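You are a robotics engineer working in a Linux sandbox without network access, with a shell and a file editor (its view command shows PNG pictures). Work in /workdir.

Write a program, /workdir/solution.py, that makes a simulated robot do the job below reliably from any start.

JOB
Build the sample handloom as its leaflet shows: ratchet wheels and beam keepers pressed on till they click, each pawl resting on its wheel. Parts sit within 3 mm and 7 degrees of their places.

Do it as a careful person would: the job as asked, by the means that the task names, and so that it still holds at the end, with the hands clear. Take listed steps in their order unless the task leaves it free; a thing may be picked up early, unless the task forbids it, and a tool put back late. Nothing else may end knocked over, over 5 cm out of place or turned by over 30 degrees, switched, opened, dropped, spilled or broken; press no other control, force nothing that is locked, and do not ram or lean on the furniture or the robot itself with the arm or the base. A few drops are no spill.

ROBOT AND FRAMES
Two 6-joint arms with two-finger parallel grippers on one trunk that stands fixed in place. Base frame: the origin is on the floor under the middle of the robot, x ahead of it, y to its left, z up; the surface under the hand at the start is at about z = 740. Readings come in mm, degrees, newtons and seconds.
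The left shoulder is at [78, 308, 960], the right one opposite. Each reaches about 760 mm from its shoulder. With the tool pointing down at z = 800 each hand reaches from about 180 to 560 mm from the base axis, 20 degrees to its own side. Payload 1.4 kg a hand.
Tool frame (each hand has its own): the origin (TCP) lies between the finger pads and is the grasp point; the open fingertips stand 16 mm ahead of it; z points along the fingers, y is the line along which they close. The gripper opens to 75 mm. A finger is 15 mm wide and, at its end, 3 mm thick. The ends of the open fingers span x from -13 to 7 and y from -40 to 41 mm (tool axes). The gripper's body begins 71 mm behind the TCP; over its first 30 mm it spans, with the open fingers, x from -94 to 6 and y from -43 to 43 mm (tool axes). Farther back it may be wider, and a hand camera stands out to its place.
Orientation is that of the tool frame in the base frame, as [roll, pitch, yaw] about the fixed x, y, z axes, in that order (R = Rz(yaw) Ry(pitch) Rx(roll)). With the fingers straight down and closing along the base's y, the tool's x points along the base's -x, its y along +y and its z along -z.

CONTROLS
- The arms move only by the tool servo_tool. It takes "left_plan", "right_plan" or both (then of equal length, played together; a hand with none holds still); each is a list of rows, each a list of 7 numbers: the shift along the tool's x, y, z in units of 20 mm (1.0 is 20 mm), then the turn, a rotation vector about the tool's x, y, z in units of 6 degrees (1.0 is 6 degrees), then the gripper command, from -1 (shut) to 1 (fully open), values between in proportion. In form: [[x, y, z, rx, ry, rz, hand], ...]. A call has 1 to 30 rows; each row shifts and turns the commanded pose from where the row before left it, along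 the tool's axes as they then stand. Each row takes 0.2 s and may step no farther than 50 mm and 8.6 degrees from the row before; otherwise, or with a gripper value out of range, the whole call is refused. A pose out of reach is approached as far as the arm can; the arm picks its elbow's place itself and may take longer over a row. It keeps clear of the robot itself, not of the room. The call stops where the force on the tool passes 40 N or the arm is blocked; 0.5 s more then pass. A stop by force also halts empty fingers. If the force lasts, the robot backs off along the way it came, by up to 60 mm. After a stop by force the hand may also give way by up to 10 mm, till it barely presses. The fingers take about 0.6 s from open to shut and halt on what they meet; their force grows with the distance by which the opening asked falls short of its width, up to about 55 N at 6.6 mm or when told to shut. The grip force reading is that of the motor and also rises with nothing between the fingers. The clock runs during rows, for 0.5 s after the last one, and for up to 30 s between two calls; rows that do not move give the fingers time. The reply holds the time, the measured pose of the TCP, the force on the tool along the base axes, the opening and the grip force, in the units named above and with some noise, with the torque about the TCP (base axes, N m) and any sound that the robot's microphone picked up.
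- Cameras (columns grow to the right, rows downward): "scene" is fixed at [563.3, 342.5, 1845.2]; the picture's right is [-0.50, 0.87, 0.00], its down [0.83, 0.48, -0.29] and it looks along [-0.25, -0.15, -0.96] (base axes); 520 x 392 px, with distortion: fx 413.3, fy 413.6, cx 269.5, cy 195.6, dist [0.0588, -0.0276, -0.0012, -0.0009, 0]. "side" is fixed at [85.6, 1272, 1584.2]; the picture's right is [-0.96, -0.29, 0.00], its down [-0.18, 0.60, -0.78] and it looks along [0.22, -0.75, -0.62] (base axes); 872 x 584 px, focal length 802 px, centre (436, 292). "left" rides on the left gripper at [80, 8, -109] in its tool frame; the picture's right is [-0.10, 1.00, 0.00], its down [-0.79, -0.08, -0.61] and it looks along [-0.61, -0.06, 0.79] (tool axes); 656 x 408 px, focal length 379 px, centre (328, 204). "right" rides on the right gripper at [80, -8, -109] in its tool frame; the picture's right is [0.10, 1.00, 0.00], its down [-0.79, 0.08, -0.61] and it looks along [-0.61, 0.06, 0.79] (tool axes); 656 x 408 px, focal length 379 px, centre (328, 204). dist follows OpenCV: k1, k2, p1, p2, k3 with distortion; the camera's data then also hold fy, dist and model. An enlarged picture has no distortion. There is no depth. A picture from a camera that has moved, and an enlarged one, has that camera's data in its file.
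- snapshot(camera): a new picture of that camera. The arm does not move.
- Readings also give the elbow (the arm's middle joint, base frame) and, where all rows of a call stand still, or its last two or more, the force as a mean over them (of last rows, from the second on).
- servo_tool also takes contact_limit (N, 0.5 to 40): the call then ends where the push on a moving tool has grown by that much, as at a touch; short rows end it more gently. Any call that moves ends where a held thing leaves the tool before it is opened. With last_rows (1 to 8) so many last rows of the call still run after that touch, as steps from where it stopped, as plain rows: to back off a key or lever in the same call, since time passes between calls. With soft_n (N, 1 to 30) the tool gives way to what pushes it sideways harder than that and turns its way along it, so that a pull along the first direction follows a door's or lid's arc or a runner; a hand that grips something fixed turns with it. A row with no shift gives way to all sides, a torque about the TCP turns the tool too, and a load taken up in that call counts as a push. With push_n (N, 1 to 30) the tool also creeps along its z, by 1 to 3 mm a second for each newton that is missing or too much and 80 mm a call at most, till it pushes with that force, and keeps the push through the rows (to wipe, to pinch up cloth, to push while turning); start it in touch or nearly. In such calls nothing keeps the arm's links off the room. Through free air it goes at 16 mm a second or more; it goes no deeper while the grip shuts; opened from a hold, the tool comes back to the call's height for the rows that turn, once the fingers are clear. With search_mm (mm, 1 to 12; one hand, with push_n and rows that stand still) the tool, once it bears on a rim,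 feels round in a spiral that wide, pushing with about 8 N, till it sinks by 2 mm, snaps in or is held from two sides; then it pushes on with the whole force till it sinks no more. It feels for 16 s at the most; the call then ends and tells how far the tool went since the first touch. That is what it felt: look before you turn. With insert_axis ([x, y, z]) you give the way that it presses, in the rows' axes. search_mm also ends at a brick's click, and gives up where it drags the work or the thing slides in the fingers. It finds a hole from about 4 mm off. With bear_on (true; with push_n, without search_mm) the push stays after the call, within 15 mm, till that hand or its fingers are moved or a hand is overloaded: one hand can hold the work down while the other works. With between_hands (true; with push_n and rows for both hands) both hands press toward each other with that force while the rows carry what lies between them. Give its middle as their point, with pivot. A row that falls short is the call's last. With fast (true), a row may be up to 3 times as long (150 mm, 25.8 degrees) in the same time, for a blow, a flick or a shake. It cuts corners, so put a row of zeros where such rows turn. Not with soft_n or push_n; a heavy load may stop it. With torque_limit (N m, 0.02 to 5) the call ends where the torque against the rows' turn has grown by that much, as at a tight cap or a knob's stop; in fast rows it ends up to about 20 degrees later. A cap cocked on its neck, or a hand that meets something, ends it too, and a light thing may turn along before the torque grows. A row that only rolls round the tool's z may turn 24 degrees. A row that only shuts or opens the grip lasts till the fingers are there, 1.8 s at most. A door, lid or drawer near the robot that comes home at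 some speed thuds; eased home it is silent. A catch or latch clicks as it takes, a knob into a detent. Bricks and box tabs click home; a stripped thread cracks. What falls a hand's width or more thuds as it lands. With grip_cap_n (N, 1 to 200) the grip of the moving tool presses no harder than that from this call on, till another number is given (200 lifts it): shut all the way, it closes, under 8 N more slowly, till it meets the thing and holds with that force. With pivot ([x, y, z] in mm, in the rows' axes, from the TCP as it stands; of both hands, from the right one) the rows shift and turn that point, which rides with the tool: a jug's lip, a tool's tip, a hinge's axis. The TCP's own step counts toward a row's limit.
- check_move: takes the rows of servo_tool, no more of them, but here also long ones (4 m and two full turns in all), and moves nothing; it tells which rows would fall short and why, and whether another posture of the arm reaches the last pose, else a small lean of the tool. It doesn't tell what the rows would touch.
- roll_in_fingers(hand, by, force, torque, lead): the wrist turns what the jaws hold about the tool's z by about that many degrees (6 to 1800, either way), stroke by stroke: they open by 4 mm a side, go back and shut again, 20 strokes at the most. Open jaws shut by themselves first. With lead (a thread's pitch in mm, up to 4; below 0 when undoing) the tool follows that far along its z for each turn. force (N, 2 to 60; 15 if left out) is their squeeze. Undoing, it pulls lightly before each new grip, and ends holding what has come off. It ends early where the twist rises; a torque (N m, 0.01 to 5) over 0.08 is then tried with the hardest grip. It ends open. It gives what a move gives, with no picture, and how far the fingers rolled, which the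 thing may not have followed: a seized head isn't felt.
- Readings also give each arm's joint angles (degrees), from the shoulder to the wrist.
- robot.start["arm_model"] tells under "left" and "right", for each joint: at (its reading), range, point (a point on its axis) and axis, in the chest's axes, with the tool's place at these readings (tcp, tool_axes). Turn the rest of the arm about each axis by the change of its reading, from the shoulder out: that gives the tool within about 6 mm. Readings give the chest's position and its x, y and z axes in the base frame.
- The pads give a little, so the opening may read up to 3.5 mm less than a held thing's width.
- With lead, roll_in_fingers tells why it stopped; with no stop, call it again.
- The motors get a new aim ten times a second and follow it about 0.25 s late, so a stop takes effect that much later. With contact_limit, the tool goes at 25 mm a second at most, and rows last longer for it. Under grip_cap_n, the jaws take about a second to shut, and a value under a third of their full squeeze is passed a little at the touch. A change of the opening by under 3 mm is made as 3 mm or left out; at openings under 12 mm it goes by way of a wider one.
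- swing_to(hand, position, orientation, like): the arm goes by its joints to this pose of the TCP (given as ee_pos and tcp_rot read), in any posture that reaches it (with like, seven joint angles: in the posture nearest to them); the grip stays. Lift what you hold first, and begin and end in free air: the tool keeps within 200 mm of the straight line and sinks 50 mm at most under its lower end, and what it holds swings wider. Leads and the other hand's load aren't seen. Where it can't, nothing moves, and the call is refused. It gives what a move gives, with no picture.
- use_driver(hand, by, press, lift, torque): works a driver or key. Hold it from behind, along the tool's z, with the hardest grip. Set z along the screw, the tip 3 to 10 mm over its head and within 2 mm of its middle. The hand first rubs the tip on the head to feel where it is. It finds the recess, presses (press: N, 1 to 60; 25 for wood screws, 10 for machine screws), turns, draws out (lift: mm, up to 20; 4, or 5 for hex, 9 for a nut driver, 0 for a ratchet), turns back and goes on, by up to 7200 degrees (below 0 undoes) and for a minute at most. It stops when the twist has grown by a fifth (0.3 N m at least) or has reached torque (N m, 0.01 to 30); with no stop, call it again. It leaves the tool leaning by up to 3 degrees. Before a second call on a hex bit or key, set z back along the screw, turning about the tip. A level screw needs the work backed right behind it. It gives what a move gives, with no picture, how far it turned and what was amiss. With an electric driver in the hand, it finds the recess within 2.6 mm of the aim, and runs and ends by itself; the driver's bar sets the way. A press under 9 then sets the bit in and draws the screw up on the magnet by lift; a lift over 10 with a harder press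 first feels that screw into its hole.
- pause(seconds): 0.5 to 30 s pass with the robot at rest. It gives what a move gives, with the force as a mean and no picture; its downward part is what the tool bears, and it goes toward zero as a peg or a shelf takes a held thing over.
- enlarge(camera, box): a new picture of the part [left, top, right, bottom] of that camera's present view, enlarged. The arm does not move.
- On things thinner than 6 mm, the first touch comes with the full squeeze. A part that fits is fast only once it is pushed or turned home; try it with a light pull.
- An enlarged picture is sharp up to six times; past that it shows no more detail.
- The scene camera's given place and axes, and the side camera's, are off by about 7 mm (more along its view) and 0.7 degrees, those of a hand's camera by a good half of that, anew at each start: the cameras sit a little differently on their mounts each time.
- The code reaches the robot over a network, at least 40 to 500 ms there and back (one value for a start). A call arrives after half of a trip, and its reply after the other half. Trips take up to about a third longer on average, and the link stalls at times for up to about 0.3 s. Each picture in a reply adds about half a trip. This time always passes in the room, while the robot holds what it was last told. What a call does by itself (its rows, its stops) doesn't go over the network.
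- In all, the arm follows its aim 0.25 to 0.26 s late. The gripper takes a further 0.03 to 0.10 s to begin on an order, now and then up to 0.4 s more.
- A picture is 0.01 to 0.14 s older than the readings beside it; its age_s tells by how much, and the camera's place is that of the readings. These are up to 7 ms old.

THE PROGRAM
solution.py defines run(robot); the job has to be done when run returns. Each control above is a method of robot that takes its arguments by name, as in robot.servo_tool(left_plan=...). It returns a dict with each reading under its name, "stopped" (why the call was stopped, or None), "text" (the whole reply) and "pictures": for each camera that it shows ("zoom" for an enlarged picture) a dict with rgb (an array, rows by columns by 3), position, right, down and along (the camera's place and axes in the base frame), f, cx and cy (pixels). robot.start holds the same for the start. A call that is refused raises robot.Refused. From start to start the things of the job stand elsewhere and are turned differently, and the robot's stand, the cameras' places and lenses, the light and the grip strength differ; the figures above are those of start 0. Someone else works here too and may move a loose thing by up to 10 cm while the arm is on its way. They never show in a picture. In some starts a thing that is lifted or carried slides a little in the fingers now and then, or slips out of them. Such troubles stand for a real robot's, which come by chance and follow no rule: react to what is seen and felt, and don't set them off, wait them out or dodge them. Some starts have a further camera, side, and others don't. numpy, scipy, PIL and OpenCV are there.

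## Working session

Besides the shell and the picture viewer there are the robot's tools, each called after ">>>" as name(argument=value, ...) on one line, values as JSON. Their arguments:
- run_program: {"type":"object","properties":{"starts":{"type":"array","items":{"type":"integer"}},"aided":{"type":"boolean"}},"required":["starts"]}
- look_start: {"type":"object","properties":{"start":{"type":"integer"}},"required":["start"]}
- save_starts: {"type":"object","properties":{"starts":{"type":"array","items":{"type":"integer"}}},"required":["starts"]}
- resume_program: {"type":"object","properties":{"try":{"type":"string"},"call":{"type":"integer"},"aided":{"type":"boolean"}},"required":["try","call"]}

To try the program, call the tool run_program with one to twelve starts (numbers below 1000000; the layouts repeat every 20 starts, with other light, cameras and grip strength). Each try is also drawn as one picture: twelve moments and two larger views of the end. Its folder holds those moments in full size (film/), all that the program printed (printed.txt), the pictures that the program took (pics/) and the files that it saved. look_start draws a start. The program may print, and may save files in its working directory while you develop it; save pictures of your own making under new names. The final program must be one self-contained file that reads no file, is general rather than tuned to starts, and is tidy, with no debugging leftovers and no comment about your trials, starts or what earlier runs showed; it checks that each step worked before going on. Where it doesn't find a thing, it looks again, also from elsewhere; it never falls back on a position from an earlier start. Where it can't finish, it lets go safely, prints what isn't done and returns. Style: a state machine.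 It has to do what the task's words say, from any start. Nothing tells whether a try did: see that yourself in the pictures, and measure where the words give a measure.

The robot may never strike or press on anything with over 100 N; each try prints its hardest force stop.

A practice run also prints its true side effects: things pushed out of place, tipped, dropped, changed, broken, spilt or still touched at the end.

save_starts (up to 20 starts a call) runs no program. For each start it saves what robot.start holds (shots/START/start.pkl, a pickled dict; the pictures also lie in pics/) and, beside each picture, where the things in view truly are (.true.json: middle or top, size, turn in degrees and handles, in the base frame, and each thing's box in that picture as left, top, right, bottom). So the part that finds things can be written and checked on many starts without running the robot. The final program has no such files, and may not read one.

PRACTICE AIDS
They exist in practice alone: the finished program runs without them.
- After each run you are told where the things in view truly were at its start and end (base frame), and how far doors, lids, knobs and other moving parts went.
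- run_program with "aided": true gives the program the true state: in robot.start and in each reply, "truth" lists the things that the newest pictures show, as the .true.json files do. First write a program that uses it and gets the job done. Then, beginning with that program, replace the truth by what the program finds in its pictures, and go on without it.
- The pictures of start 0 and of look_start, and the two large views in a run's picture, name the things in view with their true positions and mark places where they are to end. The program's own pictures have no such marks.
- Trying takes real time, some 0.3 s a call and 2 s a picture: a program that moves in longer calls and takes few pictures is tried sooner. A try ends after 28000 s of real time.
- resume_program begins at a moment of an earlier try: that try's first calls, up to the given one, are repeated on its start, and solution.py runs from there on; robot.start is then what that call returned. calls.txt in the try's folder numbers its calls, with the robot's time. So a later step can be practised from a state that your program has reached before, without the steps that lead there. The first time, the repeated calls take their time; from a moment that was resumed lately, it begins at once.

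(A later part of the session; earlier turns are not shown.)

```bash
cd /workdir && cat dev/envd.py && cat dev/fake.py && cat dev/mk.py && ls runs | tail -30 && ls shots | head -50 && ls runs/054_start153 runs/054_start153/pics | head -80
```

```text
exec(open('/workdir/dev/env.py').read())
STATES=[];STOP=None
exec(compile(open('/workdir/dev/debug.py').read(),'debug','exec'))
def undist(p):
    Km=np.array([[p['f'],0,p['cx']-.5],[0,p.get('fy',p['f']),p['cy']-.5],[0,0,1]])
    q=dict(p); q['rgb']=cv2.undistort(p['rgb'],Km,np.array(p.get('dist',[0]*5)),None,K(p)); return q
def rundir(r): return glob.glob('/workdir/runs/%s*'%r)[0]
class Replay:
    "hands back the recorded pictures from call n on"
    def __init__(s,run,n=0):
        s.d=rundir(run); s.n=n; s.start={'pictures':{c:loadpic(None,sorted(glob.glob('/workdir/runs/*_start%s/pics/000_%s.png'%(s.d.split('start')[-1],c)))[0]) for c in('scene','left','right')}}
    def _next(s):
        ns=[int(x) for x in open(s.d+'/piclist.txt')]; fs=sorted([f for f in glob.glob(s.d+'/pics/*.png') if not os.path.basename(f).startswith('000_')],key=lambda f:int(os.path.basename(f).split('_')[0]))
        i=[k for k,n in enumerate(ns) if n>s.n][0]; s.n=ns[i]; f=fs[i-len(ns)]
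        return {'pictures':{f.split('_')[-1][:-4]:loadpic(None,f)}}
    def snapshot(s,**k): return s._next()
    def enlarge(s,**k): return s._next()
def upgrade(b):
    b.world.__dict__.setdefault('anchors', {t: t.T for t in b.world.holders})
    for p in b.places: p.__dict__.setdefault('fast', p.done); p.__dict__.setdefault('pressed', False)
    return b
def state(run,n):
    D.robot=Replay(run,n); f=sorted(glob.glob(rundir(run)+'/state%04d_*.pk'%n),key=os.path.getmtime)[0]; return upgrade(loads(open(f,'rb').read())[0])
def relook(run,n):
    D.robot=Replay(run,n-1); return loads(open(rundir(run)+'/look%04d.pk'%n,'rb').read())
def calls(run):
    out=[];f=open(rundir(run)+'/calls.pk','rb')
    try:
        while 1: out.append(pickle.load(f))
    except EOFError: return out
def stream(run,name):
    out=[];f=open(rundir(run)+'/'+name,'rb')
    try:
        while 1: out.append(pickle.load(f))
    except EOFError: return out
def ld(run,n,name): D.robot=Replay(run,n); return upgrade(loads(open(glob.glob(rundir(run)+'/state%04d_%s.pk'%(n,name))[0],'rb').read())[0])
def why(arm,things,tool,opening,away):
    for tag,T in (('at',tool),('back',tool@pose(-45*Z)),('away',shifted(tool,away))):
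        q=arm.joints(T); s=''
        if np.isfinite(q).all():
            rs=sorted((Mover(arm,[t],opening).obstacles.room(arm.pieces([q],opening)[:-1])[0],t.name) for t in things)[:2]
            s='%s guard %.1f'%([(round(float(r),1),n) for r,n in rs],Mover.guard(arm,[q],opening)[0])
        print('  ',tag,q,'%.1f'%strain(q),s)
exec(open('/workdir/dev/envd.py').read())
class Fake:
    "perfect kinematics, the same pictures again and again: only good for finding exceptions"
    class Refused(Exception): pass
    def __init__(s,world,run):
        s.w=world; s.start=Replay(run).start; s.truth=None
        s.T={a.name:a.nominal@frames(a.aim[None])[3,0] for a in world.arms}; s.o={a.name:a.opening for a in world.arms}
    def servo_tool(s,**k):
        for h in s.T:
            for r in k.get(h+'_plan',[]):
                s.T[h]=s.T[h]@pose(np.array(r[:3])*20,rot(np.radians(np.array(r[3:6])*6))); s.o[h]=max((r[6]+1)*37.5,13)
        out={'stopped':None}
        for h,T in s.T.items(): out.update({h+'_ee_pos':T[:3,3],h+'_tcp_rot':Rotation.from_matrix(T[:3,:3]).as_euler('xyz',degrees=True),h+'_opening':s.o[h],h+'_contact_force':[0,0,0]})
        return out
    def snapshot(s,camera): return {'pictures':{camera:s.start['pictures'][camera]}}
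    def enlarge(s,camera,box): return {'pictures':{'zoom':s.start['pictures'][camera]}}
def faked(run,n):
    b=state(run,n); f=Fake(b.world,run); b.world.robot=f; D.robot=f
    for a in b.world.arms: a.robot=f
    return b
# mk.py [final] [resume=RUN:CALL] [stop=expr] [exp=file]
import sys,glob,re,base64,json,os,cv2
a=dict((x.split('=',1)+[1])[:2] for x in sys.argv[1:])
src='\n\n'.join(open(f).read().strip('\n')+'\n' for f in sorted(glob.glob('/workdir/src/*.py')))
if 'final' not in a:
    b=src[src.index('class Builder'):]
    states=sorted(set(re.findall(r'self\.(\w+)\b(?!\(|\.|\[)',' '.join(re.findall(r'return .*',b))))&set(re.findall(r'def (\w+)\(self\)',b))|{'rise','recover','give_up'}); states=[x for x in states if x not in('held','part','places')]
    head='\nSTATES=%r\nSTOP=%s\nEXPERIMENT=None\nRESUME=None\n'%(states,'lambda s,name:'+a['stop'] if 'stop' in a else None)
    if 'resume' in a:
        run,call=a['resume'].split(':'); d=glob.glob('/workdir/runs/%s*'%run)[0]
        f=sorted(glob.glob(d+'/state%04d_*.pk'%int(call.split('_')[0])),key=os.path.getmtime); f=[x for x in f if '_' not in call or x.endswith(call.split('_',1)[1]+'.pk')][0]
        start=d.split('start')[-1]; cams={}
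        for c in('scene','left','right'):
            g=[x for x in sorted(glob.glob('/workdir/runs/*_start%s/pics/000_%s.json'%(start,c)))][0]
            j=json.load(open(g)); j['rgb']=cv2.imread(g[:-4]+'png').shape; cams[c]=j
        head+='RESUME=%r\nCAMS=%r\n'%(base64.b64encode(open(f,'rb').read()),cams); print('resume',os.path.basename(d),os.path.basename(f))
    src+=head+open('/workdir/dev/debug.py').read()
    if 'exp' in a: src+='\n'+open(a['exp']).read()
compile(src,'s','exec'); open(a.get('out','/workdir/solution.py'),'w').write(src); print(len(src.split('\n')),'lines')
052_start108
052_start110
052_start111
052_start114
052_start116
052_start98
053_start120
053_start121
053_start123
053_start124
053_start125
053_start126
053_start129
053_start130
053_start131
053_start133
053_start135
053_start137
054_start140
054_start143
054_start145
054_start146
054_start147
054_start148
054_start152
054_start153
054_start154
054_start156
054_start159
054_start98
0
1
10
11
12
13
14
15
16
17
18
19
2
3
4
5
6
7
8
9
runs/054_start153:
calls.pk
calls.txt
f0001_5.jpg
f0002_5.jpg
f0003_5.jpg
f0004_5.jpg
f0005_5.jpg
f0006_5.jpg
f0007_5.jpg
f0008_5.jpg
f0009_5.jpg
f0010_5.jpg
f0011_5.jpg
f0012_5.jpg
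f0013_5.jpg
f0014_5.jpg
f0015_5.jpg
f0016_5.jpg
f0017_8.jpg
f0018_10.jpg
f0019_10.jpg
f0020_12.jpg
f0021_12.jpg
f0022_14.jpg
f0023_14.jpg
f0024_16.jpg
f0025_16.jpg
f0026_18.jpg
f0027_18.jpg
f0028_20.jpg
f0029_20.jpg
f0030_22.jpg
f0031_22.jpg
f0032_24.jpg
f0033_24.jpg
f0034_26.jpg
f0035_26.jpg
f0036_28.jpg
f0037_28.jpg
f0038_31.jpg
f0039_31.jpg
f0040_33.jpg
f0041_33.jpg
f0042_33.jpg
f0042_34.jpg
f0042_35.jpg
f0043_35.jpg
f0044_37.jpg
f0045_37.jpg
f0046_39.jpg
f0047_39.jpg
f0048_41.jpg
f0049_41.jpg
f0050_45.jpg
f0051_51.jpg
f0052_52.jpg
f0053_53.jpg
f0054_54.jpg
f0055_54.jpg
f0056_54.jpg
f0057_54.jpg
f0058_59.jpg
f0059_60.jpg
f0060_61.jpg
f0061_62.jpg
f0062_62.jpg
f0063_62.jpg
f0064_62.jpg
f0065_67.jpg
f0066_68.jpg
f0067_69.jpg
f0068_70.jpg
f0069_70.jpg
f0070_70.jpg
f0071_70.jpg
f0072_75.jpg
f0073_76.jpg
f0074_77.jpg
f0075_78.jpg
```

```bash
cd /workdir && cat src/h_build.py
```

```text
# ---------------------------------------------------------------- putting a part in

class Insertion:
    """Leads the part in an arm's hand to its seat. Places are told as U, V and the way left to go.

    The arm is too soft to hit a narrow guide at once. So the part lands leaning and a little aside, with its low
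    edge over the opening, and is swept across under a light press till that edge meets the guide's wall."""

    LIGHT, FIRM, PUSH = 3.5, 8.0, 4.5
    HOVER, ASTRAY, SPRING, ATTEMPTS = 8.0, 8.0, 2.5, 8

    def __init__(self, world, arm, fitting, seat):
        self.world, self.arm, self.fitting, self.seat, self.part = world, arm, fitting, seat, arm.load
        self.nose = fitting.nose * fitting.way @ seat[:3, :3]
        self.guides = [t for t, T in world.built.items() if gaps(self.part.shape, t.shape, (inv(T) @ seat)[None])[0] < 1.5]
        self.signs, self.steep, self.leaning, self.shift = np.ones(2), 1.0, np.zeros(2, bool), np.zeros(3)
        self.leans = []

    @property
    def seated(self):
        return shifted(self.world.base.T @ self.seat, self.shift)

    @property
    def frame(self):
        way = self.fitting.way
        return pose(apply(self.seated, self.nose), self.world.base.T[:3, :3] @ np.column_stack([X, np.cross(X, way), -way]))

    @property
    def spot(self):
        return -self.fitting.aside * self.signs * self.leaning

    def tool(self, across, left):
        """The tool's pose for the part at a place, with its present lean."""
        u, v = np.radians(self.fitting.slant * self.signs * self.leaning * self.steep)
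        return self.frame @ pose((*across, left), rot((-v, u, 0))) @ inv(self.frame) @ self.seated @ inv(self.arm.grip)

    def where(self, tool=None):
        return apply(inv(self.frame) @ (self.arm.tool if tool is None else tool) @ self.arm.grip, self.nose)

    def compliance(self):
        axes = self.frame[:3, :3]
        return axes.T @ self.arm.compliance(apply(self.frame, self.where())) @ axes

    def lead(self, across, left):
        self.arm.slide(self.tool(across, left), step=2.5)

    def bear(self, press, push=(0, 0), across=None):
        """Presses the part along its way and pushes it across, in newtons."""
        at = self.where()
        across = np.clip(at[:2] if across is None else across, -self.ASTRAY - 2, self.ASTRAY + 2)
        self.arm.bear(self.tool(across, max(at[2], -5)), [(apply(self.frame, at), self.frame[:3, :3] @ (*push, -press))])

    def choose_leans(self):
        """Keeps the ways of leaning the part, as signs and steepness, the roomiest first. Tells the arm's postures in them."""
        fitting, mover, options = self.fitting, self.world.mover(self.arm), []
        home, self.leaning = self.arm.joints(self.tool((0, 0), fitting.short), 15.0), np.ones(2, bool)
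        for steep, *signs in itertools.product((1.0, 0.5), *[(-1, 1) if slant > 0 else (-1,) for slant in fitting.slant]):
            self.signs, self.steep = np.array(signs), steep
            qs = self.arm.joints(np.array([self.tool(self.spot * share, fitting.entry + 5) for share in (0, 1)]))
            if np.isfinite(strain(qs)).all():
                options.append(((strain(qs) + cramped(mover.room(qs, 8.0) + 3)).sum() - 7 * steep, signs, steep, qs[1]))
        if not options:
            raise Setback('there is no room to lean the part')
        options = [option for option in sorted(options) if option[0] <= min(options)[0] + 3]
        self.leans = [(np.array(signs), steep) for _, signs, steep, _ in options]
        return [q for *_, q in options + [(home,)] if np.isfinite(q).all()]

    def measure(self):
        """Looks how the part and its guides stand to each other."""
        world, mouth = self.world, apply(self.frame, (0, 0, self.fitting.entry))
        fit = world.look(self.arm, starts=32, close=self.part, slack=2.5)
        if fit.support[self.part] < 0.55 and not fit.hides(self.part):
            fit = world.look(self.arm, starts=96, close=self.part, slack=7.0)
        if max(fit.shares(self.part, 30).values(), default=1) < 0.5:
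            raise Setback(f'the {self.part.name} is not in the fingers as it was')
        if fit.share([world.base, *world.built]) < 0.45:
            raise Setback('the loom is not where it was')
        shifts = [apply(t.T @ inv(world.base.T @ world.built[t]), mouth) - mouth for t in self.guides]
        self.shift = np.mean(shifts or [np.zeros(3)], 0)

    def hover(self):
        """Brings the part before its guide as the cameras see it."""
        self.leaning, left = np.ones(2, bool), self.fitting.entry + self.HOVER
        self.arm.settle(self.tool(self.spot, left + 3), 2.0)
        self.measure()
        self.arm.settle(self.tool(self.spot, left), 1.5)

    def descend(self, press, free=False):
        """Moves the part on till it stalls under a press, and tells how far it has to go.

        While it is free it is steered. Against a stop, that would drag it sideways, so there it is pressed."""
        fitting, at, aim = self.fitting, self.where(), self.where(self.arm.aimed)
        start, least, across, left, stalls = at[2], at[2], aim[:2], aim[2], 0
        while at[2] > -3 and stalls < 2:
            self.leaning &= at[2] > fitting.levels - 4
            if free:
                across = self.spot + np.clip(across + 0.6 * (self.spot - at[:2]) - self.spot, -3, 3)
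                left -= np.clip(min(abs(left - level) for level in (*fitting.rims, fitting.short)) / 2, 2.5, 12)
                self.lead(across, left)
                at = self.where()
                free = at[2] - left < (3 if at[2] < fitting.entry + 2 else 6)
            else:
                if at[2] < start - 5:
                    press = self.FIRM if at[2] < min(fitting.rims) - 4 else self.LIGHT
                self.bear(press)
                at = self.where()
                across, left, free = at[:2], at[2] - 0.5, at[2] < least - self.SPRING
                stalls = 0 if at[2] < least - 0.8 else stalls + 1
            least = min(least, at[2])
        return at[2]

    def land(self, rim, across):
        """Lifts the part off a rim, and sets it down again at a place."""
        at, aim = self.where(), across
        top = max(at[2], rim) + 4
        self.lead(at[:2], top)
        for left in top - 1.5 * np.arange(4):
            self.lead(aim, left)
            aim = aim + np.clip(0.6 * (across - self.where()[:2]), -1.2, 1.2)

    def sweep(self, axis, sign, beyond):
        """Pushes the part across till it sinks or stays at least so far beyond its middle, and sets it upright."""
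        way, softness, give = np.eye(2)[axis] * sign, self.compliance()[axis, axis], self.fitting.give[axis]
        start, trail = self.where(), [-np.inf] * 2
        for offset in np.arange(1, 16) * max(3.5, 0.5 * softness):
            self.bear(self.LIGHT, offset / softness * way, start[:2])
            at = self.where()
            trail.append(at[:2] @ way)
            stays = trail[-1] > beyond + give and trail[-1] - trail[-3] < 1.0
            hard = offset - (trail[-1] - start[:2] @ way) > self.PUSH * softness
            if at[2] < start[2] - 3.5 or stays or hard or trail[-1] > self.ASTRAY + give - 3:
                break
        self.bear(self.LIGHT + 1.5, 0.8 * way)
        self.leaning[axis] = False
        self.bear(self.LIGHT + 1.5, 0.8 * way)

    def sweeps(self, rim, axes):
        """Sweeps the part to and fro on a rim. After each sweep it yields how far the part has to go."""
        for k, ((sign, beyond), axis) in enumerate(itertools.product(((1, 0.5), (-1, -1), (1, 2.5)), axes)):
            at, caught = self.where(), (np.arange(2) != axis) & (rim < max(self.fitting.rims))
            self.leaning[list(axes[axes.index(axis):])] = sign > 0 and at[2] > rim - 2.5
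            across = np.where(caught, -0.5, 1) * self.spot
            if self.leaning[axis] and (at[axis] * self.signs[axis] > 2 if k else np.abs(at[:2] - across).max() > 3):
                self.land(rim, across)
                self.bear(self.LIGHT)
            self.sweep(axis, sign * self.signs[axis], beyond)
            yield self.descend(self.FIRM)

    def pecks(self, rim, axes):
        """Where a part cannot lean, it is set down again and again: in the middle, and a little to either side."""
        astray = abs(self.where()[axes[0]]) > 1.8
        for step in (0, 1.6, -3.2, 4.8, -6.4, 4.0, -1.6)[0 if astray else 1:]:
            self.shift = self.shift + step * self.frame[:3, axes[0]]
            self.land(rim, self.spot)
            yield self.descend(self.LIGHT, free=True)

    def attempt(self):
        """Lands the part and works it over each rim that stops it. Tells whether it got home."""
        fitting = self.fitting
        remedies = {rim: (self.sweeps if fitting.slant[axes[0]] else self.pecks)(rim, axes) for rim, axes in fitting.rims.items()}
        self.hover()
        left = self.descend(self.LIGHT, free=True)
        while left > fitting.enough:
            rim = min(remedies, key=lambda level: abs(level - left))
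            if left > rim + 9 or np.abs(self.where()[:2]).max() > 2 * self.ASTRAY:
                return False
            left = next(remedies[rim], np.inf)
        return (np.abs(self.where()[:2]) < self.ASTRAY + fitting.give).all()

    def back_off(self):
        self.bear(0)
        self.lead(self.where()[:2], self.fitting.entry + self.HOVER)

    def go_home(self):
        for self.signs, self.steep in itertools.islice(itertools.cycle(self.leans), self.ATTEMPTS):
            if self.attempt():
                return True
            self.back_off()
        return False

    def ease(self):
        """Takes the strain off the arm, so that it does not spring when the fingers open."""
        self.leaning[:] = False
        self.bear(2, across=self.where()[:2] * (self.fitting.give == 0))


class Threading(Insertion):
    """Leads a wheel or a pawl onto its pin, till the inner finger meets the loom.

    The loom's frame rocks away by some mm under the lightest push, so only the cameras tell how far the part is on."""

    ROCK, PUSH, SPRING = 7.0, 7.5, 4.5

    def bear(self, press, push=(0, 0), across=None):
        """The part is held to its line, since friction would carry the loose beam along with it."""
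        super().bear(press, push, self.spot if across is None else across)

    def attempt(self):
        self.hover()
        self.shift = self.shift - self.ROCK * self.frame[:3, 2]
        self.descend(self.LIGHT, free=True)
        self.measure()
        at = self.where()
        if np.abs(at[:2]).max() > self.ASTRAY or at[2] < -self.ASTRAY:
            return False
        if at[2] > self.fitting.short:
            self.sweep(V, self.signs[V], 0.5)
        self.leaning[:] = False
        for press in (3, 4, 5, 6, 7):
            self.bear(press)
        self.measure()
        at = self.where()
        return -self.ASTRAY < at[2] < self.fitting.short and np.linalg.norm(at[:2]) < self.ASTRAY

    def ease(self):
        self.bear(0)


class Laying(Insertion):
    """Lays the shuttle or a keeper into its notches. Nothing guides it along V, so it is set right by sight."""

    def bear(self, press, push=(0, 0), across=None):
        super().bear(press, push, ((self.where() if across is None else across)[U], 0))

    def pecks(self, rim, axes):
        """A part that stalls in its notch may have turned in the fingers, so it is looked at first."""
        self.bear(0)
        self.measure()
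        yield self.descend(self.FIRM)
        yield from super().pecks(rim, axes)

    def attempt(self):
        """A part that sticks in its notch stays there, since it would pull the loom's side up with it."""
        if super().attempt():
            return True
        self.bear(0)
        at = self.where()
        self.lead(at[:2], at[2] + 4.5)
        return self.where()[2] < at[2] + 1.8 and at[2] < self.fitting.entry - 7

    def ease(self):
        self.leaning[:] = False
        self.bear(0)
        for _ in range(0 if self.arm.clicked else 3):
            self.arm.settle(self.tool((0, 0), 4), 1.5, tries=1)
            self.measure()
            self.arm.settle(self.tool((0, 0), 3.5), 1.0, tries=2)
            self.lead(self.where(self.arm.aimed)[:2], -1.0)
            if abs(self.where()[V]) < 1.6:
                break


class Press:
    """Presses a keeper home with the tips of the shut fingers. Points and turns are in the base's frame."""

    OPENING, MOST = 0.0, 27

    def __init__(self, world, seat):
        self.world, self.foothold, options = world, self.aim_at(seat), []
        for self.arm, self.R in itertools.product(world.arms, self.stances()):
            tool = self.tool(self.foothold, self.OPENING)
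            qs = self.arm.joints(np.array([shifted(tool, 8 * Z), tool @ pose(-Planner.BACK * Z)]))
            if np.isfinite(strain(qs)).all():
                aims = np.array([self.arm.strained(tool, self.pushes(tool, force)) for force in (0, self.MOST)])
                cost = strain(np.clip([*qs, aims[1]], LOWEST + 1, HIGHEST - 1)).mean() + np.abs(aims[1] - qs[0]).max() / 8
                options.append((cost + 8 * (1 + self.R[2, 2]), self.arm, self.R, qs, aims))
        options = [(cost + cramped(min(*Mover(arm, world.things, self.OPENING).room(qs, 8.0),
                                       *Mover.guard(arm, aims, self.OPENING) + 8), 2.0), arm, R)
                   for cost, arm, R, qs, aims in sorted(options, key=lambda option: option[0])[:60]]
        cost, self.arm, self.R = min(options, key=lambda option: option[0], default=(np.inf, None, None))
        if not np.isfinite(cost):
            raise Setback('there is no room to press the part home')

    @staticmethod
    def aim_at(seat):
        return seat[:3, 3] + 13 * Z

    @staticmethod
    def stances():
        return [turn(Y, a) @ turn(X, b) @ turn(Z, yaw) @ DOWN
                for a in range(-40, 41, 20) for b in range(-40, 41, 20) for yaw in range(0, 360, 45)]

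    def tip(self, opening):
        """The point of the tool that bears down."""
        return TIP - np.clip(60 * self.R[2] * (1, 1, 0), (-5.5, -2, 0), (5.5, 2, 0))

    def tool(self, point, opening):
        return self.world.base.T @ pose(point - self.R @ self.tip(opening), self.R)

    def pushes(self, tool, force):
        return [(apply(tool, self.tip(self.arm.opening)), -force * Z)]

    def where(self):
        return apply(inv(self.world.base.T) @ self.arm.tool, self.tip(self.arm.opening))

    def anchor(self):
        return np.r_[self.foothold[:2], self.where()[2]]

    def bear(self, force):
        tool = self.tool(self.anchor(), self.arm.opening)
        self.arm.bear(tool, self.pushes(tool, force))

    def land(self):
        arm, world = self.arm, self.world
        if not world.other(arm).watching:
            world.park(world.other(arm))
        arm.jaws(self.OPENING)
        world.reach(arm, self.tool(self.foothold, self.OPENING) @ pose(-30 * Z))
        world.look(arm, starts=24)
        arm.settle(self.tool(self.foothold + 8 * Z, self.OPENING))
< truncated lines 311-468 >
        for arm in self.world.arms:
            self.world.calibrate(arm)
            self.world.park(arm)
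        return self.lay_out

    def effort(self, base, whole=True):
        """What it would cost to build the loom with the base at a pose: the whole work, or just putting the parts in."""
        things, total = [Thing(t.name, t.shape, base if t.name == 'base' else t.T) for t in self.world.things], 0.0
        loose = list(things)
        for place in itertools.takewhile(lambda _: whole or total < self.HOPELESS, self.places):
            part = loose.pop([t.name for t in loose].index(place.kind))
            planner = Planner(self.world.arms, things, part, place, base)
            total += min(planner.plan()[0] if whole else np.min(list(planner.last_costs.values())), self.HOPELESS)
            part.T = base @ place.home
        return total

    def lay_out(self):
        """The base is alike both ways round, so the pinned side goes where the hands work best."""
        base = self.world.base
        effort, base.T = min(((self.effort(T), T) for T in base.T @ kind_of('base').alike), key=lambda option: option[0])
        self.world.anchors[base] = base.T
        if not self.hauls:
            effort += self.effort(shifted(base.T, self.MARGIN), whole=False)
        return self.choose if effort < self.HOPELESS or self.hauls > 2 else self.draw_near

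    def draw_near(self):
        """Moves the base to where the hands can work all round it. The trays tell how near the table surely reaches."""
        world, base, options = self.world, self.world.base, []
        trays = [t for t in world.holders if t is not base]
        edge = min(apply(t.T, t.shape.corners)[:, 0].min() for t in trays)
        for nearer, turned in itertools.product(range(25, 151, 25), (-15, 0, 15)):
            goals = [shifted(base.T @ spun(Z, turned), (-nearer, aside, 0)) for aside in (0, 12, -12, 25, -25)]
            rooms = [Obstacles(trays).room([(base.shape, line(base.T, goal, 20.0))], 8.0).min() for goal in goals]
            goal = goals[np.argmax(rooms)]
            overhang = max(edge - apply(goal, base.shape.corners)[:, 0].min(), 0)
            if max(rooms) > 3 and overhang < 110:
                effort = min(self.effort(shifted(T, self.MARGIN), whole=False) for T in goal @ kind_of('base').alike)
                options.append((effort + overhang / 25 + nearer / 80 + abs(turned) / 15, goal))
        cost, goal = min(options, key=lambda option: option[0], default=(np.inf, None))
        if cost > self.HOPELESS:
            return self.choose
        self.hauls += 1
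        haul(world, goal)
        return self.lay_out

    def choose(self):
        place = next((p for p in self.places if not p.done), None)
        if not place:
            return self.inspect
        self.place, self.setbacks, self.misses, self.rested, self.swapped = place, 0, [], None, False
        place.part = next(t for t in self.world.named(place.kind) if t not in self.world.built)
        return self.plan

    def plan(self):
        held = self.held
        if self.setbacks > self.PATIENCE:
            return self.give_up
        for leeway in (3.5,) if held else (1.8, 3.0):
            cost, self.legs = self.planner(leeway).plan(held)
            if cost > Planner.FREEING and self.part.name.split()[-1] in FALLEN:
                cost, self.legs = self.planner(leeway, Salvager).plan(held)
            if self.legs:
                break
        if not self.legs and held:
            return self.put_back
        twins = [t for t in self.world.named(self.part.name) if t not in (self.part, *self.world.built)]
        if not self.legs and twins and not self.swapped:
            self.place.part, self.swapped = twins[0], True
            return self.plan
        if not self.legs:
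            self.misses.append(apply(self.part.T, self.part.shape.middle))
            raise Setback(f'there is no way to bring the {self.part.name} to its place')
        if not held:
            return self.spot
        return {Leg.PLACE: self.carry, Leg.PASS: self.offer, Leg.PUT_DOWN: self.put_down}[self.legs[0].ending]

    def spot(self):
        """Brings the open hand before the part and looks where exactly that is. If it is hidden, the fingers will tell."""
        world, leg, part, offered = self.world, self.legs[0], self.part, self.held
        arm, before = leg.arm, leg.tool @ pose(-Planner.BACK * Z)
        if not offered:
            world.park(world.other(arm))
        arm.jaws(OPEN if world.mover(arm, OPEN).room([arm.joints(part.T @ before)])[0] > 5 else leg.opening)
        world.reach(arm, part.T @ before)
        for _ in range(3):
            middle = apply(part.T, part.shape.middle)
            play = Freedom([part], middle, 2.5, 2) if offered else Freedom([part], middle, (2.5, 2.5, 0.3), (1, 1, 3))
            fit = world.look(arm, [part], [play], 24)
            self.confirm(fit)
            if not fit.hides(part) and fit.support[part] < (0.45 if offered or self.setbacks else 0.6):
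                self.misses.append(middle)
                raise Setback(f'the {part.name} is not where it was')
            if apart(arm.tool, part.T @ before)[0] < 4:
                return self.grasp
            arm.settle(part.T @ before, 2.0)
        raise Setback(f'the hand does not get to the {part.name}')

    def levering(self):
        """A keeper that is wedged in the gap would lift its tray. Tells the turn by which its head levers it out."""
        world, leg, part = self.world, self.legs[0], self.part
        tray, stem = world.named('fittings tray')[0], apply(part.T, (0, 0, -14))
        if part.name != 'keeper' or GAP.depth(apply(inv(tray.T), [stem]))[0] > 0:
            return pose()
        tips = np.array(mirrored(lambda s: twist(np.r_[ORIGIN, 0.5 * s * tray.T[:3, 1]], stem)))
        qs = leg.arm.joints(shifted(tips @ part.T @ leg.tool, 7 * Z))
        rooms = Mover(leg.arm, [t for t in world.things if t is not part], leg.width).room(np.nan_to_num(qs), 8.0)
        costs = strain(qs) + cramped(rooms, 4.0)
        if not np.isfinite(costs.min()):
            raise Setback('there is no room to lever the keeper out')
        return tips[costs.argmin()]

    def lift(self, arm):
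        """A keeper that is jammed takes its tray along. It is then rocked under a light pull till it comes free."""
        start, mover = arm.aimed, Mover(arm, [t for t in self.world.things if t is not self.part], arm.opening)
        for axis in (Y, Y, X, Y) if self.part.name == 'keeper' else ():
            arm.slide(shifted(start, 30 * Z), step=8.0)
            if arm.burden < self.JAMMED:
                break
            for degrees in (0, 8, 16, -8, -16, 0):
                tool = shifted(start, 14 * Z) @ pose(TIP) @ spun(axis, degrees) @ pose(-TIP)
                if np.isfinite(strain(arm.joints(tool))) and mover.room([arm.joints(tool)])[0] > -1:
                    arm.slide(tool, step=4.0)
        arm.slide(shifted(start, Planner.LIFT * Z), step=8.0)

    def grasp(self):
        leg, part, giving = self.legs[0], self.part, self.held
        arm, levering = leg.arm, self.levering()
        if not arm.seize(part.T @ leg.tool, leg.opening, leg.width):
            raise Setback(f'the fingers missed the {part.name}')
        if not giving:
            self.rested = Thing(part.name, part.shape, part.T, part.holder)
        self.holding, self.place.fast = leg, False
        arm.take(part, inv(leg.tool))
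        if giving:
            giving.arm.let_go(giving.opening)
        else:
            arm.slide(levering @ arm.aimed, step=3.0)
            self.lift(arm)
        arm.carry()
        return self.weigh

    def weigh(self):
        """Looks how the part sits in the fingers. If that can't be made out, it is put back."""
        arm = self.holding.arm
        for slack in (2.0, 4.0, 7.0):
            fit = self.world.look(arm, starts=48, slack=slack)
            self.confirm(fit)
            if fit.hides(self.part):
                self.world.travel(arm, arm.raised)
            elif fit.support[self.part] > 0.45:
                return self.plan
            arm.grip = arm.flush
        return self.plan if fit.hides(self.part) else self.put_back

    def put_back(self):
        self.legs = [self.planner(3.5).returning(self.held, self.rested.T)]
        return self.put_down

    def offer(self):
        leg = self.legs.pop(0)
        self.world.reach(leg.arm, leg.end @ leg.tool)
        self.world.look(leg.arm)
        self.setbacks += not self.legs[0].fits
        return self.spot

    def put_down(self):
        world, leg, part = self.world, self.legs[0], self.part
        arm = leg.arm
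        world.park(world.other(arm))
        world.reach(arm, shifted(leg.end, Planner.LIFT * Z) @ leg.tool)
        world.look(arm)
        arm.settle(shifted(leg.end, 24 * Z) @ inv(arm.grip))
        arm.set_down(36.0)
        arm.let_go(leg.opening)
        part.holder = world.holder_under(part)
        self.setbacks += 1
        if self.setbacks > self.PATIENCE:
            return self.finish
        return self.search if leg.ending == Leg.PUT_BACK else self.plan

    def carry(self):
        world, arm = self.world, self.legs[0].arm
        fitting, end = self.place.fitting, self.legs[0].end
        manner = {'wheel': Threading, 'pawl': Threading, 'keeper': Laying, 'shuttle': Laying}.get(self.part.name, Insertion)
        insertion = manner(world, arm, fitting, inv(world.base.T) @ end)
        world.park(world.other(arm))
        world.reach(arm, insertion.tool((0, 0), fitting.entry + Planner.STAND_OFF))
        self.confirm(world.look(arm, starts=24))
        sought = [self.part, Thing(self.part.name, self.part.shape, end), *(insertion.guides or [world.base])]
        world.watch(world.other(arm), apply(insertion.frame, (0, 0, fitting.entry)), sought, (arm.tool @ arm.mount)[:3, 3],
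                    avoiding=[t for q in insertion.choose_leans() for t in arm.body(q)])
        self.insertion = insertion
        return self.insert

    def insert(self):
        insertion = self.insertion
        insertion.arm.clicked = False
        if not insertion.go_home():
            self.holding.fits = False
            raise Setback(f'the {self.part.name} does not go in with this grip')
        insertion.ease()
        return self.release

    def release(self):
        leg, seat, self.insertion = self.legs.pop(0), self.insertion.seat, None
        self.world.build_in(self.part, self.place.settling @ seat)
        leg.arm.let_go(leg.opening)
        self.place.fast, self.place.pressed = leg.arm.clicked or not self.place.fitting.clicks, False
        return self.check if self.place.fast else self.press

    def press(self):
        manner = Clamp if self.part.name == 'wheel' else Press
        self.place.pressed = True
        self.place.fast = any(manner(self.world, self.world.built[self.part]).run() for _ in range(2))
        if not self.place.fast:
            raise Setback(f'the {self.part.name} does not click')
        return self.check

    def sits(self, place, arm):
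        """Looks, and if in doubt from elsewhere again, whether a part sits in its place.

        A part that has clicked home may lie hidden under others."""
        world, part = self.world, place.part
        for again in (False, True):
            if again:
                arm = world.show(apply(world.base.T, place.home[:3, 3]), part) or arm
            play = Freedom([part], part.T[:3, 3], 1.5 + 0.015 * (part.shape.high - part.shape.low), 2, part.T[:3, :3])
            fit = world.look(arm, [part], [play], 32, close=part)
            if fit.support[part] > 0.5 and not fit.hides(part) and place.holds(inv(world.base.T) @ part.T):
                return True
        return fit.hides(part) and place.fitting.clicks

    def check(self):
        arm = min(self.world.arms, key=lambda arm: apart(arm.tool, self.part.T)[0])
        if not self.sits(self.place, arm):
            raise Setback(f'the {self.part.name} is not in its place')
        self.place.done = True
        return self.choose

    def inspect(self):
        """Looks whether the parts that sit loosest are still in their places."""
        self.inspections += 1
        for self.place in self.steps[-2] + self.steps[-1]:
            if not self.sits(self.place, self.world.nearest(self.world.base.T[:3, 3])):
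                self.place.done, self.setbacks, self.misses, self.rested = False, 0, [], None
                return self.search if self.inspections < 4 else self.finish
        return self.finish

    def withdraw(self, arm):
        """Takes the strain off an arm, and draws it and its load back from whatever they touch."""
        arm.relax()
        if not arm.load and arm.opening > arm.asked + 3:
            arm.jaws(arm.opening + 8)
        for _ in range(2):
            if self.world.mover(arm).room([arm.q])[0] < 6:
                out = self.insertion.frame[:3, 2] if self.insertion else Z
                with contextlib.suppress(Setback):
                    arm.slide(shifted(arm.aimed, 40 * (out if arm.load else -arm.tool[:3, 2])), step=8.0)

    def recover(self):
        """Frees both hands after a setback, and takes the job up again from what is found."""
        for arm in sorted(self.world.arms, key=lambda arm: bool(arm.load)):
            self.withdraw(arm)
        self.insertion = None
        if not self.place:
            return self.rise
        if not self.held:
            return self.search
        for holder in self.world.holders:
            self.world.refit(holder)
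        return self.weigh

    def search(self):
        """Finds the trays, the base and the part anew."""
        world, part = self.world, self.part
        world.built.pop(part, None)
        if self.rested and apart(part.T, self.rested.T)[0] < Planner.LIFT + 30:
            part.T, part.holder = self.rested.T, self.rested.holder
        for arm in world.arms:
            world.park(arm)
        for holder in world.holders:
            world.refit(holder)
        self.rested = None
        if not Search(world, part, self.misses).run():
            raise Setback(f'the {part.name} is not to be found')
        part.holder, seat = world.holder_under(part), inv(world.base.T) @ part.T
        if not self.place.holds(seat) or self.place.pressed and not self.place.fast:
            return self.plan
        world.build_in(part, min(self.place.home @ kind_of(part.name).alike, key=lambda T: apart(T, seat)[1]))
        return self.press if self.place.fitting.clicks and not self.place.fast else self.check

    def give_up(self):
        for arm in self.world.arms:
            self.withdraw(arm)
        return self.put_back if self.held else self.finish

    def finish(self):
        for arm in self.world.arms:
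            self.world.park(arm)
        return None


def run(robot):
    builder = Builder(robot)
    builder.run(builder.rise)
```

```bash
cd /workdir && sed -n 311,470p src/h_build.py; ls shots/13 shots/13/pics; cat dev/env.py; grep -n "" src/b_models.py | sed -n 1,142p
```

```text
        arm.slide(self.tool(self.foothold - 3 * Z, self.OPENING), step=2.0)

    def step(self, force):
        """Presses with a force, and tells whether the fingers are still where they belong."""
        self.bear(force)
        return self.where()[2] > self.foothold[2] - 14

    def leave(self):
        self.arm.slide(self.arm.aimed @ pose(-Planner.BACK * Z), step=5.0)

    def run(self):
        """Presses ever harder till the part clicks, and tells whether it did."""
        self.land()
        self.arm.clicked = False
        for force in range(3, self.MOST + 1, 2):
            if not self.step(force) or self.arm.clicked:
                break
        for force in np.arange(force - 6, -6, -6).clip(0):
            self.bear(force)
        self.leave()
        return self.arm.clicked


class Clamp(Press):
    """Presses a wheel home: one fingertip leans on the beam's core, and the other one squeezes the wheel on.

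    The beam lies loose, so it is that fingertip's friction that holds it against the push, and its load keeps the
    loom from sliding."""

    OPENING = 62.0

    @staticmethod
    def aim_at(seat):
        return np.array([seat[0, 3], -65, 55.6])

    @staticmethod
    def stances():
        return [turn(Y, lean) @ turn(X, 11) @ turn(Z, yaw) @ DOWN for lean in range(-40, 41, 10) for yaw in (0, 180)]

    def tip(self, opening):
        return TIP + np.sign(self.R[1, 1]) * opening / 2 * Y

    def pushes(self, tool, force):
        inner = self.tip(self.arm.opening)
        return [(apply(tool, inner), -(force + 7) * Z), (apply(tool, inner * (1, -1, 1)), force * self.world.base.T[:3, 1])]

    def anchor(self):
        return np.r_[self.foothold[0], self.where()[1:]]

    def land(self):
        super().land()
        for opening in (54, 47, 42):
            self.bear(0)
            self.arm.jaws(opening)

    def step(self, force):
        self.bear(force)
        self.arm.jaws(0, squeeze=2 + 0.7 * force)
        return self.arm.opening > 24

    def leave(self):
        """Opened wide, the inner finger would push the beam out of the wheel again."""
        self.arm.jaws(self.arm.opening + 3, squeeze=3)
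        super().leave()


def haul(world, goal):
    """Draws the base along the table to about a pose, by one of its ledges."""
    base, kind = world.base, kind_of('base')
    things = [t for t in world.things if t is not base]
    costs = np.array([kind.costs + sum(working(arm, things, T @ kind.tools, kind.openings, Planner.LIFT * Z) for T in (base.T, goal))
                      for arm in world.arms])
    if not np.isfinite(costs.min()):
        raise Setback('there is no way to take hold of the base')
    side, k = np.unravel_index(costs.argmin(), costs.shape)
    arm, tool, opening = world.arms[side], kind.tools[k], kind.openings[k]
    world.reach(arm, base.T @ tool @ pose(-Planner.BACK * Z))
    world.look(arm, starts=24)
    if not arm.seize(base.T @ tool, opening, kind.widths[k]):
        raise Setback('the fingers missed the base')
    grip, way, pull = inv(arm.tool) @ base.T, unit(goal[:3, 3] - base.T[:3, 3]), 1
    for T in line(arm.tool, goal @ inv(grip), 10.0):
        for pull in range(pull, 11):
            arm.bear(T, [(T[:3, 3], pull * way + 1.5 * Z)])
            if (T[:3, 3] - arm.tool[:3, 3]) @ way < 4:
                break
    arm.relax()
    moved = arm.tool @ grip
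    base.T = flat(*moved[:2, 3], base.T[2, 3], heading(moved))
    arm.let_go(opening)
    world.park(arm)
    for holder in world.holders:
        world.refit(holder)


# ---------------------------------------------------------------- the job

class Builder:
    """The state machine: each state does one thing, checks it, and returns the next state or raises a Setback."""

    PATIENCE, HOPELESS, MARGIN, JAMMED = 8, 1000.0, 15 * X, 4.3

    def __init__(self, robot):
        self.world, self.steps = World(robot), leaflet_steps()
        self.place, self.legs, self.holding, self.insertion = None, [], None, None
        self.setbacks, self.misses, self.rested, self.swapped = 0, [], None, False
        self.hauls = self.inspections = 0

    def run(self, state):
        while state:
            try:
                state = state()
            except (Setback, ValueError, self.world.robot.Refused) as setback:
                print(f'Setback: {setback}.')
                self.setbacks += 1
                state = self.recover if self.setbacks <= self.PATIENCE else self.give_up
                if self.setbacks > self.PATIENCE + 2:
                    break
        undone = [place.kind for place in self.places if not place.done]
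        print('Not done: ' + ', '.join(undone) + '.' if undone else 'The loom is built.')

    @property
    def places(self):
        return [place for step in self.steps for place in step]

    @property
    def part(self):
        return self.place.part

    @property
    def held(self):
        """The leg by which the part is in a hand, if it is."""
        if self.holding and self.holding.arm.load:
            self.holding.tool = inv(self.holding.arm.grip)
            return self.holding
        return None

    def planner(self, leeway, manner=Planner):
        world = self.world
        return manner(world.arms, world.things, self.part, self.place, world.base.T, leeway, self.setbacks)

    def confirm(self, fit):
        """A tray or the base may have been moved since it was last seen."""
        for holder in self.world.holders:
            if fit.count[holder] > 100 and fit.support[holder] < 0.25 and self.setbacks < 3:
                raise Setback(f'the {holder.name} is not where it was')

    def rise(self):
        for arm in self.world.arms:
            self.world.travel(arm, arm.raised)
            self.world.park(arm)
        return self.survey

    def survey(self):
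        self.world.survey()
        return self.calibrate

    def calibrate(self):
        for arm in self.world.arms:
            self.world.calibrate(arm)
shots/13:
pics
start.pkl

shots/13/pics:
000_left.json
000_left.png
000_left.true.json
000_right.json
000_right.png
000_right.true.json
000_scene.json
000_scene.png
000_scene.true.json
000_side.json
000_side.png
000_side.true.json
import re,json,glob,pickle,sys,time,os
os.environ.setdefault('OPENBLAS_NUM_THREADS','1')
exec(open('/workdir/dev/meas.py').read())
for _f in sorted(glob.glob('/workdir/src/[b-y]_*.py')): exec(compile(open(_f).read(),_f,'exec'))
_s=open('/workdir/dev/pm.py').read(); exec(_s[_s.index('def draw'):_s.index('def layout')])
def kit(base,lt,rt):
    W=[Thing('base',SHAPES['base'],flat(base[0],base[1],762,base[2]))]
    for n,p in(('frame tray',lt),('fittings tray',rt)):
        T=flat(p[0],p[1],740,p[2]); W.append(Thing(n,SHAPES[n],T)); W+=[Thing(k,SHAPES[k],T@P) for k,P in PACKING[n]]
    return W
def truth(s):
    seen={}
    for f in glob.glob(f'/workdir/shots/{s%20}/pics/*.true.json'):
        for t in json.load(open(f))['things']: seen[(t['name'],tuple(t['centre']))]=t
    return list(seen.values())
def true_kit(s):
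    T=truth(s); g=lambda n:[t for t in T if t['name']==n][0]; f=lambda n,o=0:g(n)['centre'][:2]+[g(n)['yaw']+o]
    return kit(f('loom base'),f('plain loom side'),f('sample shuttle',90))
def read_pose(r,h): return pose(r[h+'_ee_pos'],Rotation.from_euler('xyz',r[h+'_tcp_rot'],degrees=True).as_matrix())
class FakeRobot:
    def __init__(s,n=0): s.start=pickle.load(open(f'/workdir/shots/{n}/start.pkl','rb'))
def hulls(view,things,im=None,col=(0,255,0),gamma=.6):
    if im is None: im=np.ascontiguousarray((255*(view.rgb[:,:,::-1]/255)**gamma).astype(np.uint8))
    for t in things:
        for s in t.shape.solids:
            u,d=view.project(apply(t.T,s.corners))
            if d.min()>20: cv2.polylines(im,[(cv2.convexHull(u.astype(np.float32))*4).astype(np.int32)],True,col,1,cv2.LINE_AA,2)
    return im
1:# ---------------------------------------------------------------- the kit
2:
3:TABLE = 740.0
4:ANY, WOOD, TAN, SIDE, BROWN, GREY, RED, YELLOW, WHITE, BLUE, CRIMSON, METAL = range(12)
5:
6:
7:def tint(green, blue, slant, long, narrow):
8:    """A colour as an ellipse in the plane of log(G/R) and log(B/R)."""
9:    way = unit([slant, 1.0])
10:    return [green, blue, way[0] / long, way[1] / long, way[1] / narrow, -way[0] / narrow]
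11:
12:
13:PALETTE = np.array([
14:    [0] * 6, tint(-0.38, -0.88, 0.42, 0.42, 0.10), tint(-0.29, -0.70, 0.42, 0.38, 0.10),
15:    tint(-0.54, -1.25, 0.28, 0.70, 0.15), tint(-0.29, -0.52, 0.45, 0.55, 0.14),
16:    tint(-0.04, -0.08, 0.45, 0.30, 0.12), tint(-0.92, -1.35, 0.55, 0.50, 0.18),
17:    tint(-0.28, -2.10, 0.03, 0.90, 0.20), tint(-0.09, -0.22, 0.50, 0.28, 0.10),
18:    tint(0.35, 0.85, 0.55, 0.45, 0.14), tint(-1.30, -1.45, 0.70, 0.55, 0.22), [0] * 6])
19:SHADES = {WHITE: 1, GREY: -1, BROWN: -1}
20:
21:ORIGIN = (0, 0, 0)
22:
23:
24:def mirrored(make):
25:    return [make(s) for s in (-1, 1)]
26:
27:
28:def base_shape():
29:    """The origin is the middle of the top; x runs along the grooves."""
30:    deep = (-14, 0)
31:    solids = [box((-150, 150), (-95, 95), (-22, -19.5), ANY, seen=False), box((-160, 160), (-105, 105), (-19.5, -14), WOOD),
32:              box((-160, 160), (-53.5, 53.5), deep, WOOD)]
33:    for s in (-1, 1):
34:        solids += [box((-160, 160), (s * 91.5, s * 105), deep, WOOD), box((-160, 160), (s * 74.5, s * 78.5), deep, WOOD)]
35:        solids += mirrored(lambda t: box((t * 145.5, t * 160), (s * 78.5, s * 91.5), deep, WOOD))
36:        solids += mirrored(lambda t: box((t * 12.5, t * 160), (s * 53.5, s * 74.5), deep, WOOD))
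37:    return Shape(solids)
38:
39:
40:def comb(xs, half, lows, highs, colour):
41:    return [box(xs[i:i + 2], (-half, half), zs, colour) for i, zs in enumerate(zip(lows, highs))]
42:
43:
44:def side_shape(pinned):
45:    xs = [-145, -133.6, -122.4, -91.6, -78.4, -60, -46.5, -23.5, 60, 78.4, 91.6, 122.4, 133.6, 145]
46:    tops = [80, 62, 80, 48.6, 80, 105, 97, 105, 80, 48.6, 80, 62, 80]
47:    pins = mirrored(lambda s: rod((s * 42, 0, 83.7), Y, (-25.5, -6), 3.8, METAL)) if pinned else []
48:    return Shape(comb(xs, 6, [0] * 13, tops, SIDE) + pins)
49:
50:
51:def beam_shape(yarn):
52:    """x runs from the steel stub to the knob."""
53:    core = [((-110, -94.8), 4, METAL), ((-94.8, 92.6), 6, WOOD), ((-77.5, 77.5), 15, WOOD), ((92.6, 107.6), 16.9, WOOD)]
54:    return Shape([rod(ORIGIN, X, *piece) for piece in core + yarn])
55:
56:
57:def wheel_shape():
58:    """Its flanks mirror whatever is near, so only the toothed rims of its faces are looked for."""
59:    rim = [turn(Z, 22.5 * k + a) @ (r, 0, 0) for k in range(16) for a, r in ((-8, 20), (-2.5, 22), (2.5, 22), (8, 20))]
60:    body = Solid([turn(Z, 22.5 * k) @ (21, 0, z) for k in range(16) for z in (-6.9, 6.9)], METAL, seen=False)
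61:    face = Solid([turn(Z, 45 * k) @ (16, 0, z) for k in range(8) for z in (-7, 7)], GREY, seen=False)
62:    lines = [(a + z * Z, b + z * Z) for a, b in zip(rim, rim[1:] + rim[:1]) for z in (-7, 7)]
63:    return Shape([body, face], mirrored(lambda s: ((0, 0, 7 * s), Z, 4.6)), lines, spacing=1.5)
64:
65:
66:def pawl_shape():
67:    """The origin is the middle of the hole; x runs to the tip."""
68:    shank = Solid([(x, s * y, z) for x, y in ((4, 7.5), (52, 4.8), (54.7, 0)) for s in (-1, 1) for z in (-5, 5)], RED)
69:    return Shape([rod(ORIGIN, Z, (-5, 5), 9, RED), shank], holes=mirrored(lambda s: ((0, 0, 5 * s), Z, 4.3)), spacing=1.5)
70:
71:
72:def keeper_shape():
73:    """With its rounded edges it looks a quarter of a mm smaller all round than it is."""
74:    return Shape([box((-14.75, 14.75), (-7.25, 7.25), (0.25, 11.75), BROWN),
75:                  box((-5.75, 5.75), (-5.75, 5.75), (-16.75, 0.25), BROWN)], spacing=1.0)
76:
77:
78:def tray_solids(ys):
79:    rim = (5.5, 15.5)
80:    return ([box((-160, 160), ys, (0, 5.5), TAN), box((-160, 160), (ys[0], ys[0] + 5), rim, TAN),
81:             box((-160, 160), (ys[1] - 5, ys[1]), rim, TAN)]
82:            + mirrored(lambda s: box((s * 155, s * 160), (ys[0] + 5, ys[1] - 5), rim, TAN)))
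83:
84:
85:def frame_tray_shape():
86:    solids = tray_solids((-250, 30))
87:    for s in (-1, 1):
88:        solids += [box((s * 37, s * 53), ys, (5.5, 23), TAN)
89:                   for ys in ((-201, -191.5), (-180.5, -149.5), (-138.5, -107.5), (-96.5, -50.5), (-37.5, -6.5), (6.5, 15))]
90:        solids += [box((s * 105.5, s * 139), (-229, -191), (5.5, 27), TAN)]
91:    return Shape(solids, spacing=3)
92:
93:
94:def fittings_tray_shape():
95:    solids = tray_solids((-128, 152)) + [box((-125, 125), (-111.3, -85), (5.5, 26.7), TAN)]
96:    for ys, top in (((30, 40.8), 35.3), ((40.8, 55.2), 25.3), ((55.2, 104.8), 35.3), ((104.8, 119.2), 25.3), ((119.2, 130), 35.3)):
97:        solids += mirrored(lambda s: box((s * 81, s * 89), ys, (5.5, top), TAN))
98:    return Shape(solids, spacing=3)
99:
100:
101:SHAPES = {
102:    'table': Shape([box((-200, 1200), (-900, 1200), (-30, 0), ANY, seen=False)]),
103:    'leaflet': Shape([Solid([(x, y, z) for x, z in ((0, 0), (150, 258), (190, 0)) for y in (-210, 210)], WHITE)],
104:                     spacing=6, berth=12),
105:    'base': base_shape(),
106:    'frame tray': frame_tray_shape(),
107:    'fittings tray': fittings_tray_shape(),
108:    'plain side': side_shape(False),
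109:    'pinned side': side_shape(True),
110:    'rail': Shape(comb([-103, -92, -78, 78, 92, 103], 5, [0, 18, 0, 18, 0], [44] * 5, WOOD)),
111:    'post': Shape([box((-12, 12), (-10, 10), (0, 40), WOOD), box((-12, 12), (-10, 2), (40, 110), WOOD)]
112:                  + mirrored(lambda s: box((s * 5.6, s * 12), (2, 10), (40, 110), WOOD))),
113:    'heddle': Shape([box((-61.5, 61.5), (-5, 5), zs, BROWN) for zs in ((0, 12.5), (77.3, 90))]
114:                    + mirrored(lambda s: box((s * 52, s * 61.5), (-5, 5), (12.5, 77.3), BROWN))
115:                    + [box((-55, 55), (-1, 1), (5, 85), METAL, seen=False)]),
116:    'cloth beam': beam_shape([((-60, 60), 17, WHITE)]),
117:    'warp beam': beam_shape([((24 * k - 60, 24 * k - 36), 20, (BLUE, CRIMSON)[k % 2]) for k in range(5)]),
118:    'shuttle': Shape([box((-100, 100), (-10.8, 10.8), (-5, 5), WOOD),
119:                      Solid([(s * x, t * y, u * z) for x, y, z in ((53.5, 10.8, 6.5), (50.5, 13.5, 6.5), (50.5, 10.8, 9.5))
120:                             for s in (-1, 1) for t in (-1, 1) for u in (-1, 1)], YELLOW, soft=True)]),
121:    'wheel': wheel_shape(),
122:    'pawl': pawl_shape(),
123:    'keeper': keeper_shape(),
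124:}
125:
126:# The heights at which parts can rest on the things that hold them.
127:FLOORS = {'base': 0.0, 'frame tray': 5.5, 'fittings tray': 5.5}
128:
129:# The gap between the keepers' rack and the rim of their tray, which is a hair narrower than a keeper's stem.
130:GAP = Shape([box((-130, 130), (-121, -113), (4, 18), ANY)])
131:
132:# Where the parts are packed, in the frame of their tray.
133:PACKING = {
134:    'frame tray': [('plain side', flat(0, 0, 9)), ('pinned side', flat(0, -44, 9)), ('rail', flat(0, -102, 9)),
135:                   ('rail', flat(0, -144, 9)), ('heddle', flat(0, -186, 9)),
136:                   ('post', flat(-122, -210, 9, 90)), ('post', flat(122, -210, 9, 90))],
137:    'fittings tray': [('cloth beam', flat(0, 112, 32)), ('warp beam', flat(0, 48, 32)), ('shuttle', flat(0, 0, 15.5))]
138:    + [('wheel', flat(x, -50, 13)) for x in (-115, -45)] + [('pawl', flat(x, -50, 11)) for x in (8, 86)]
139:    + [('keeper', flat(x, -98, 27)) for x in (-105, -35, 35, 105)],
140:}
141:
142:
```

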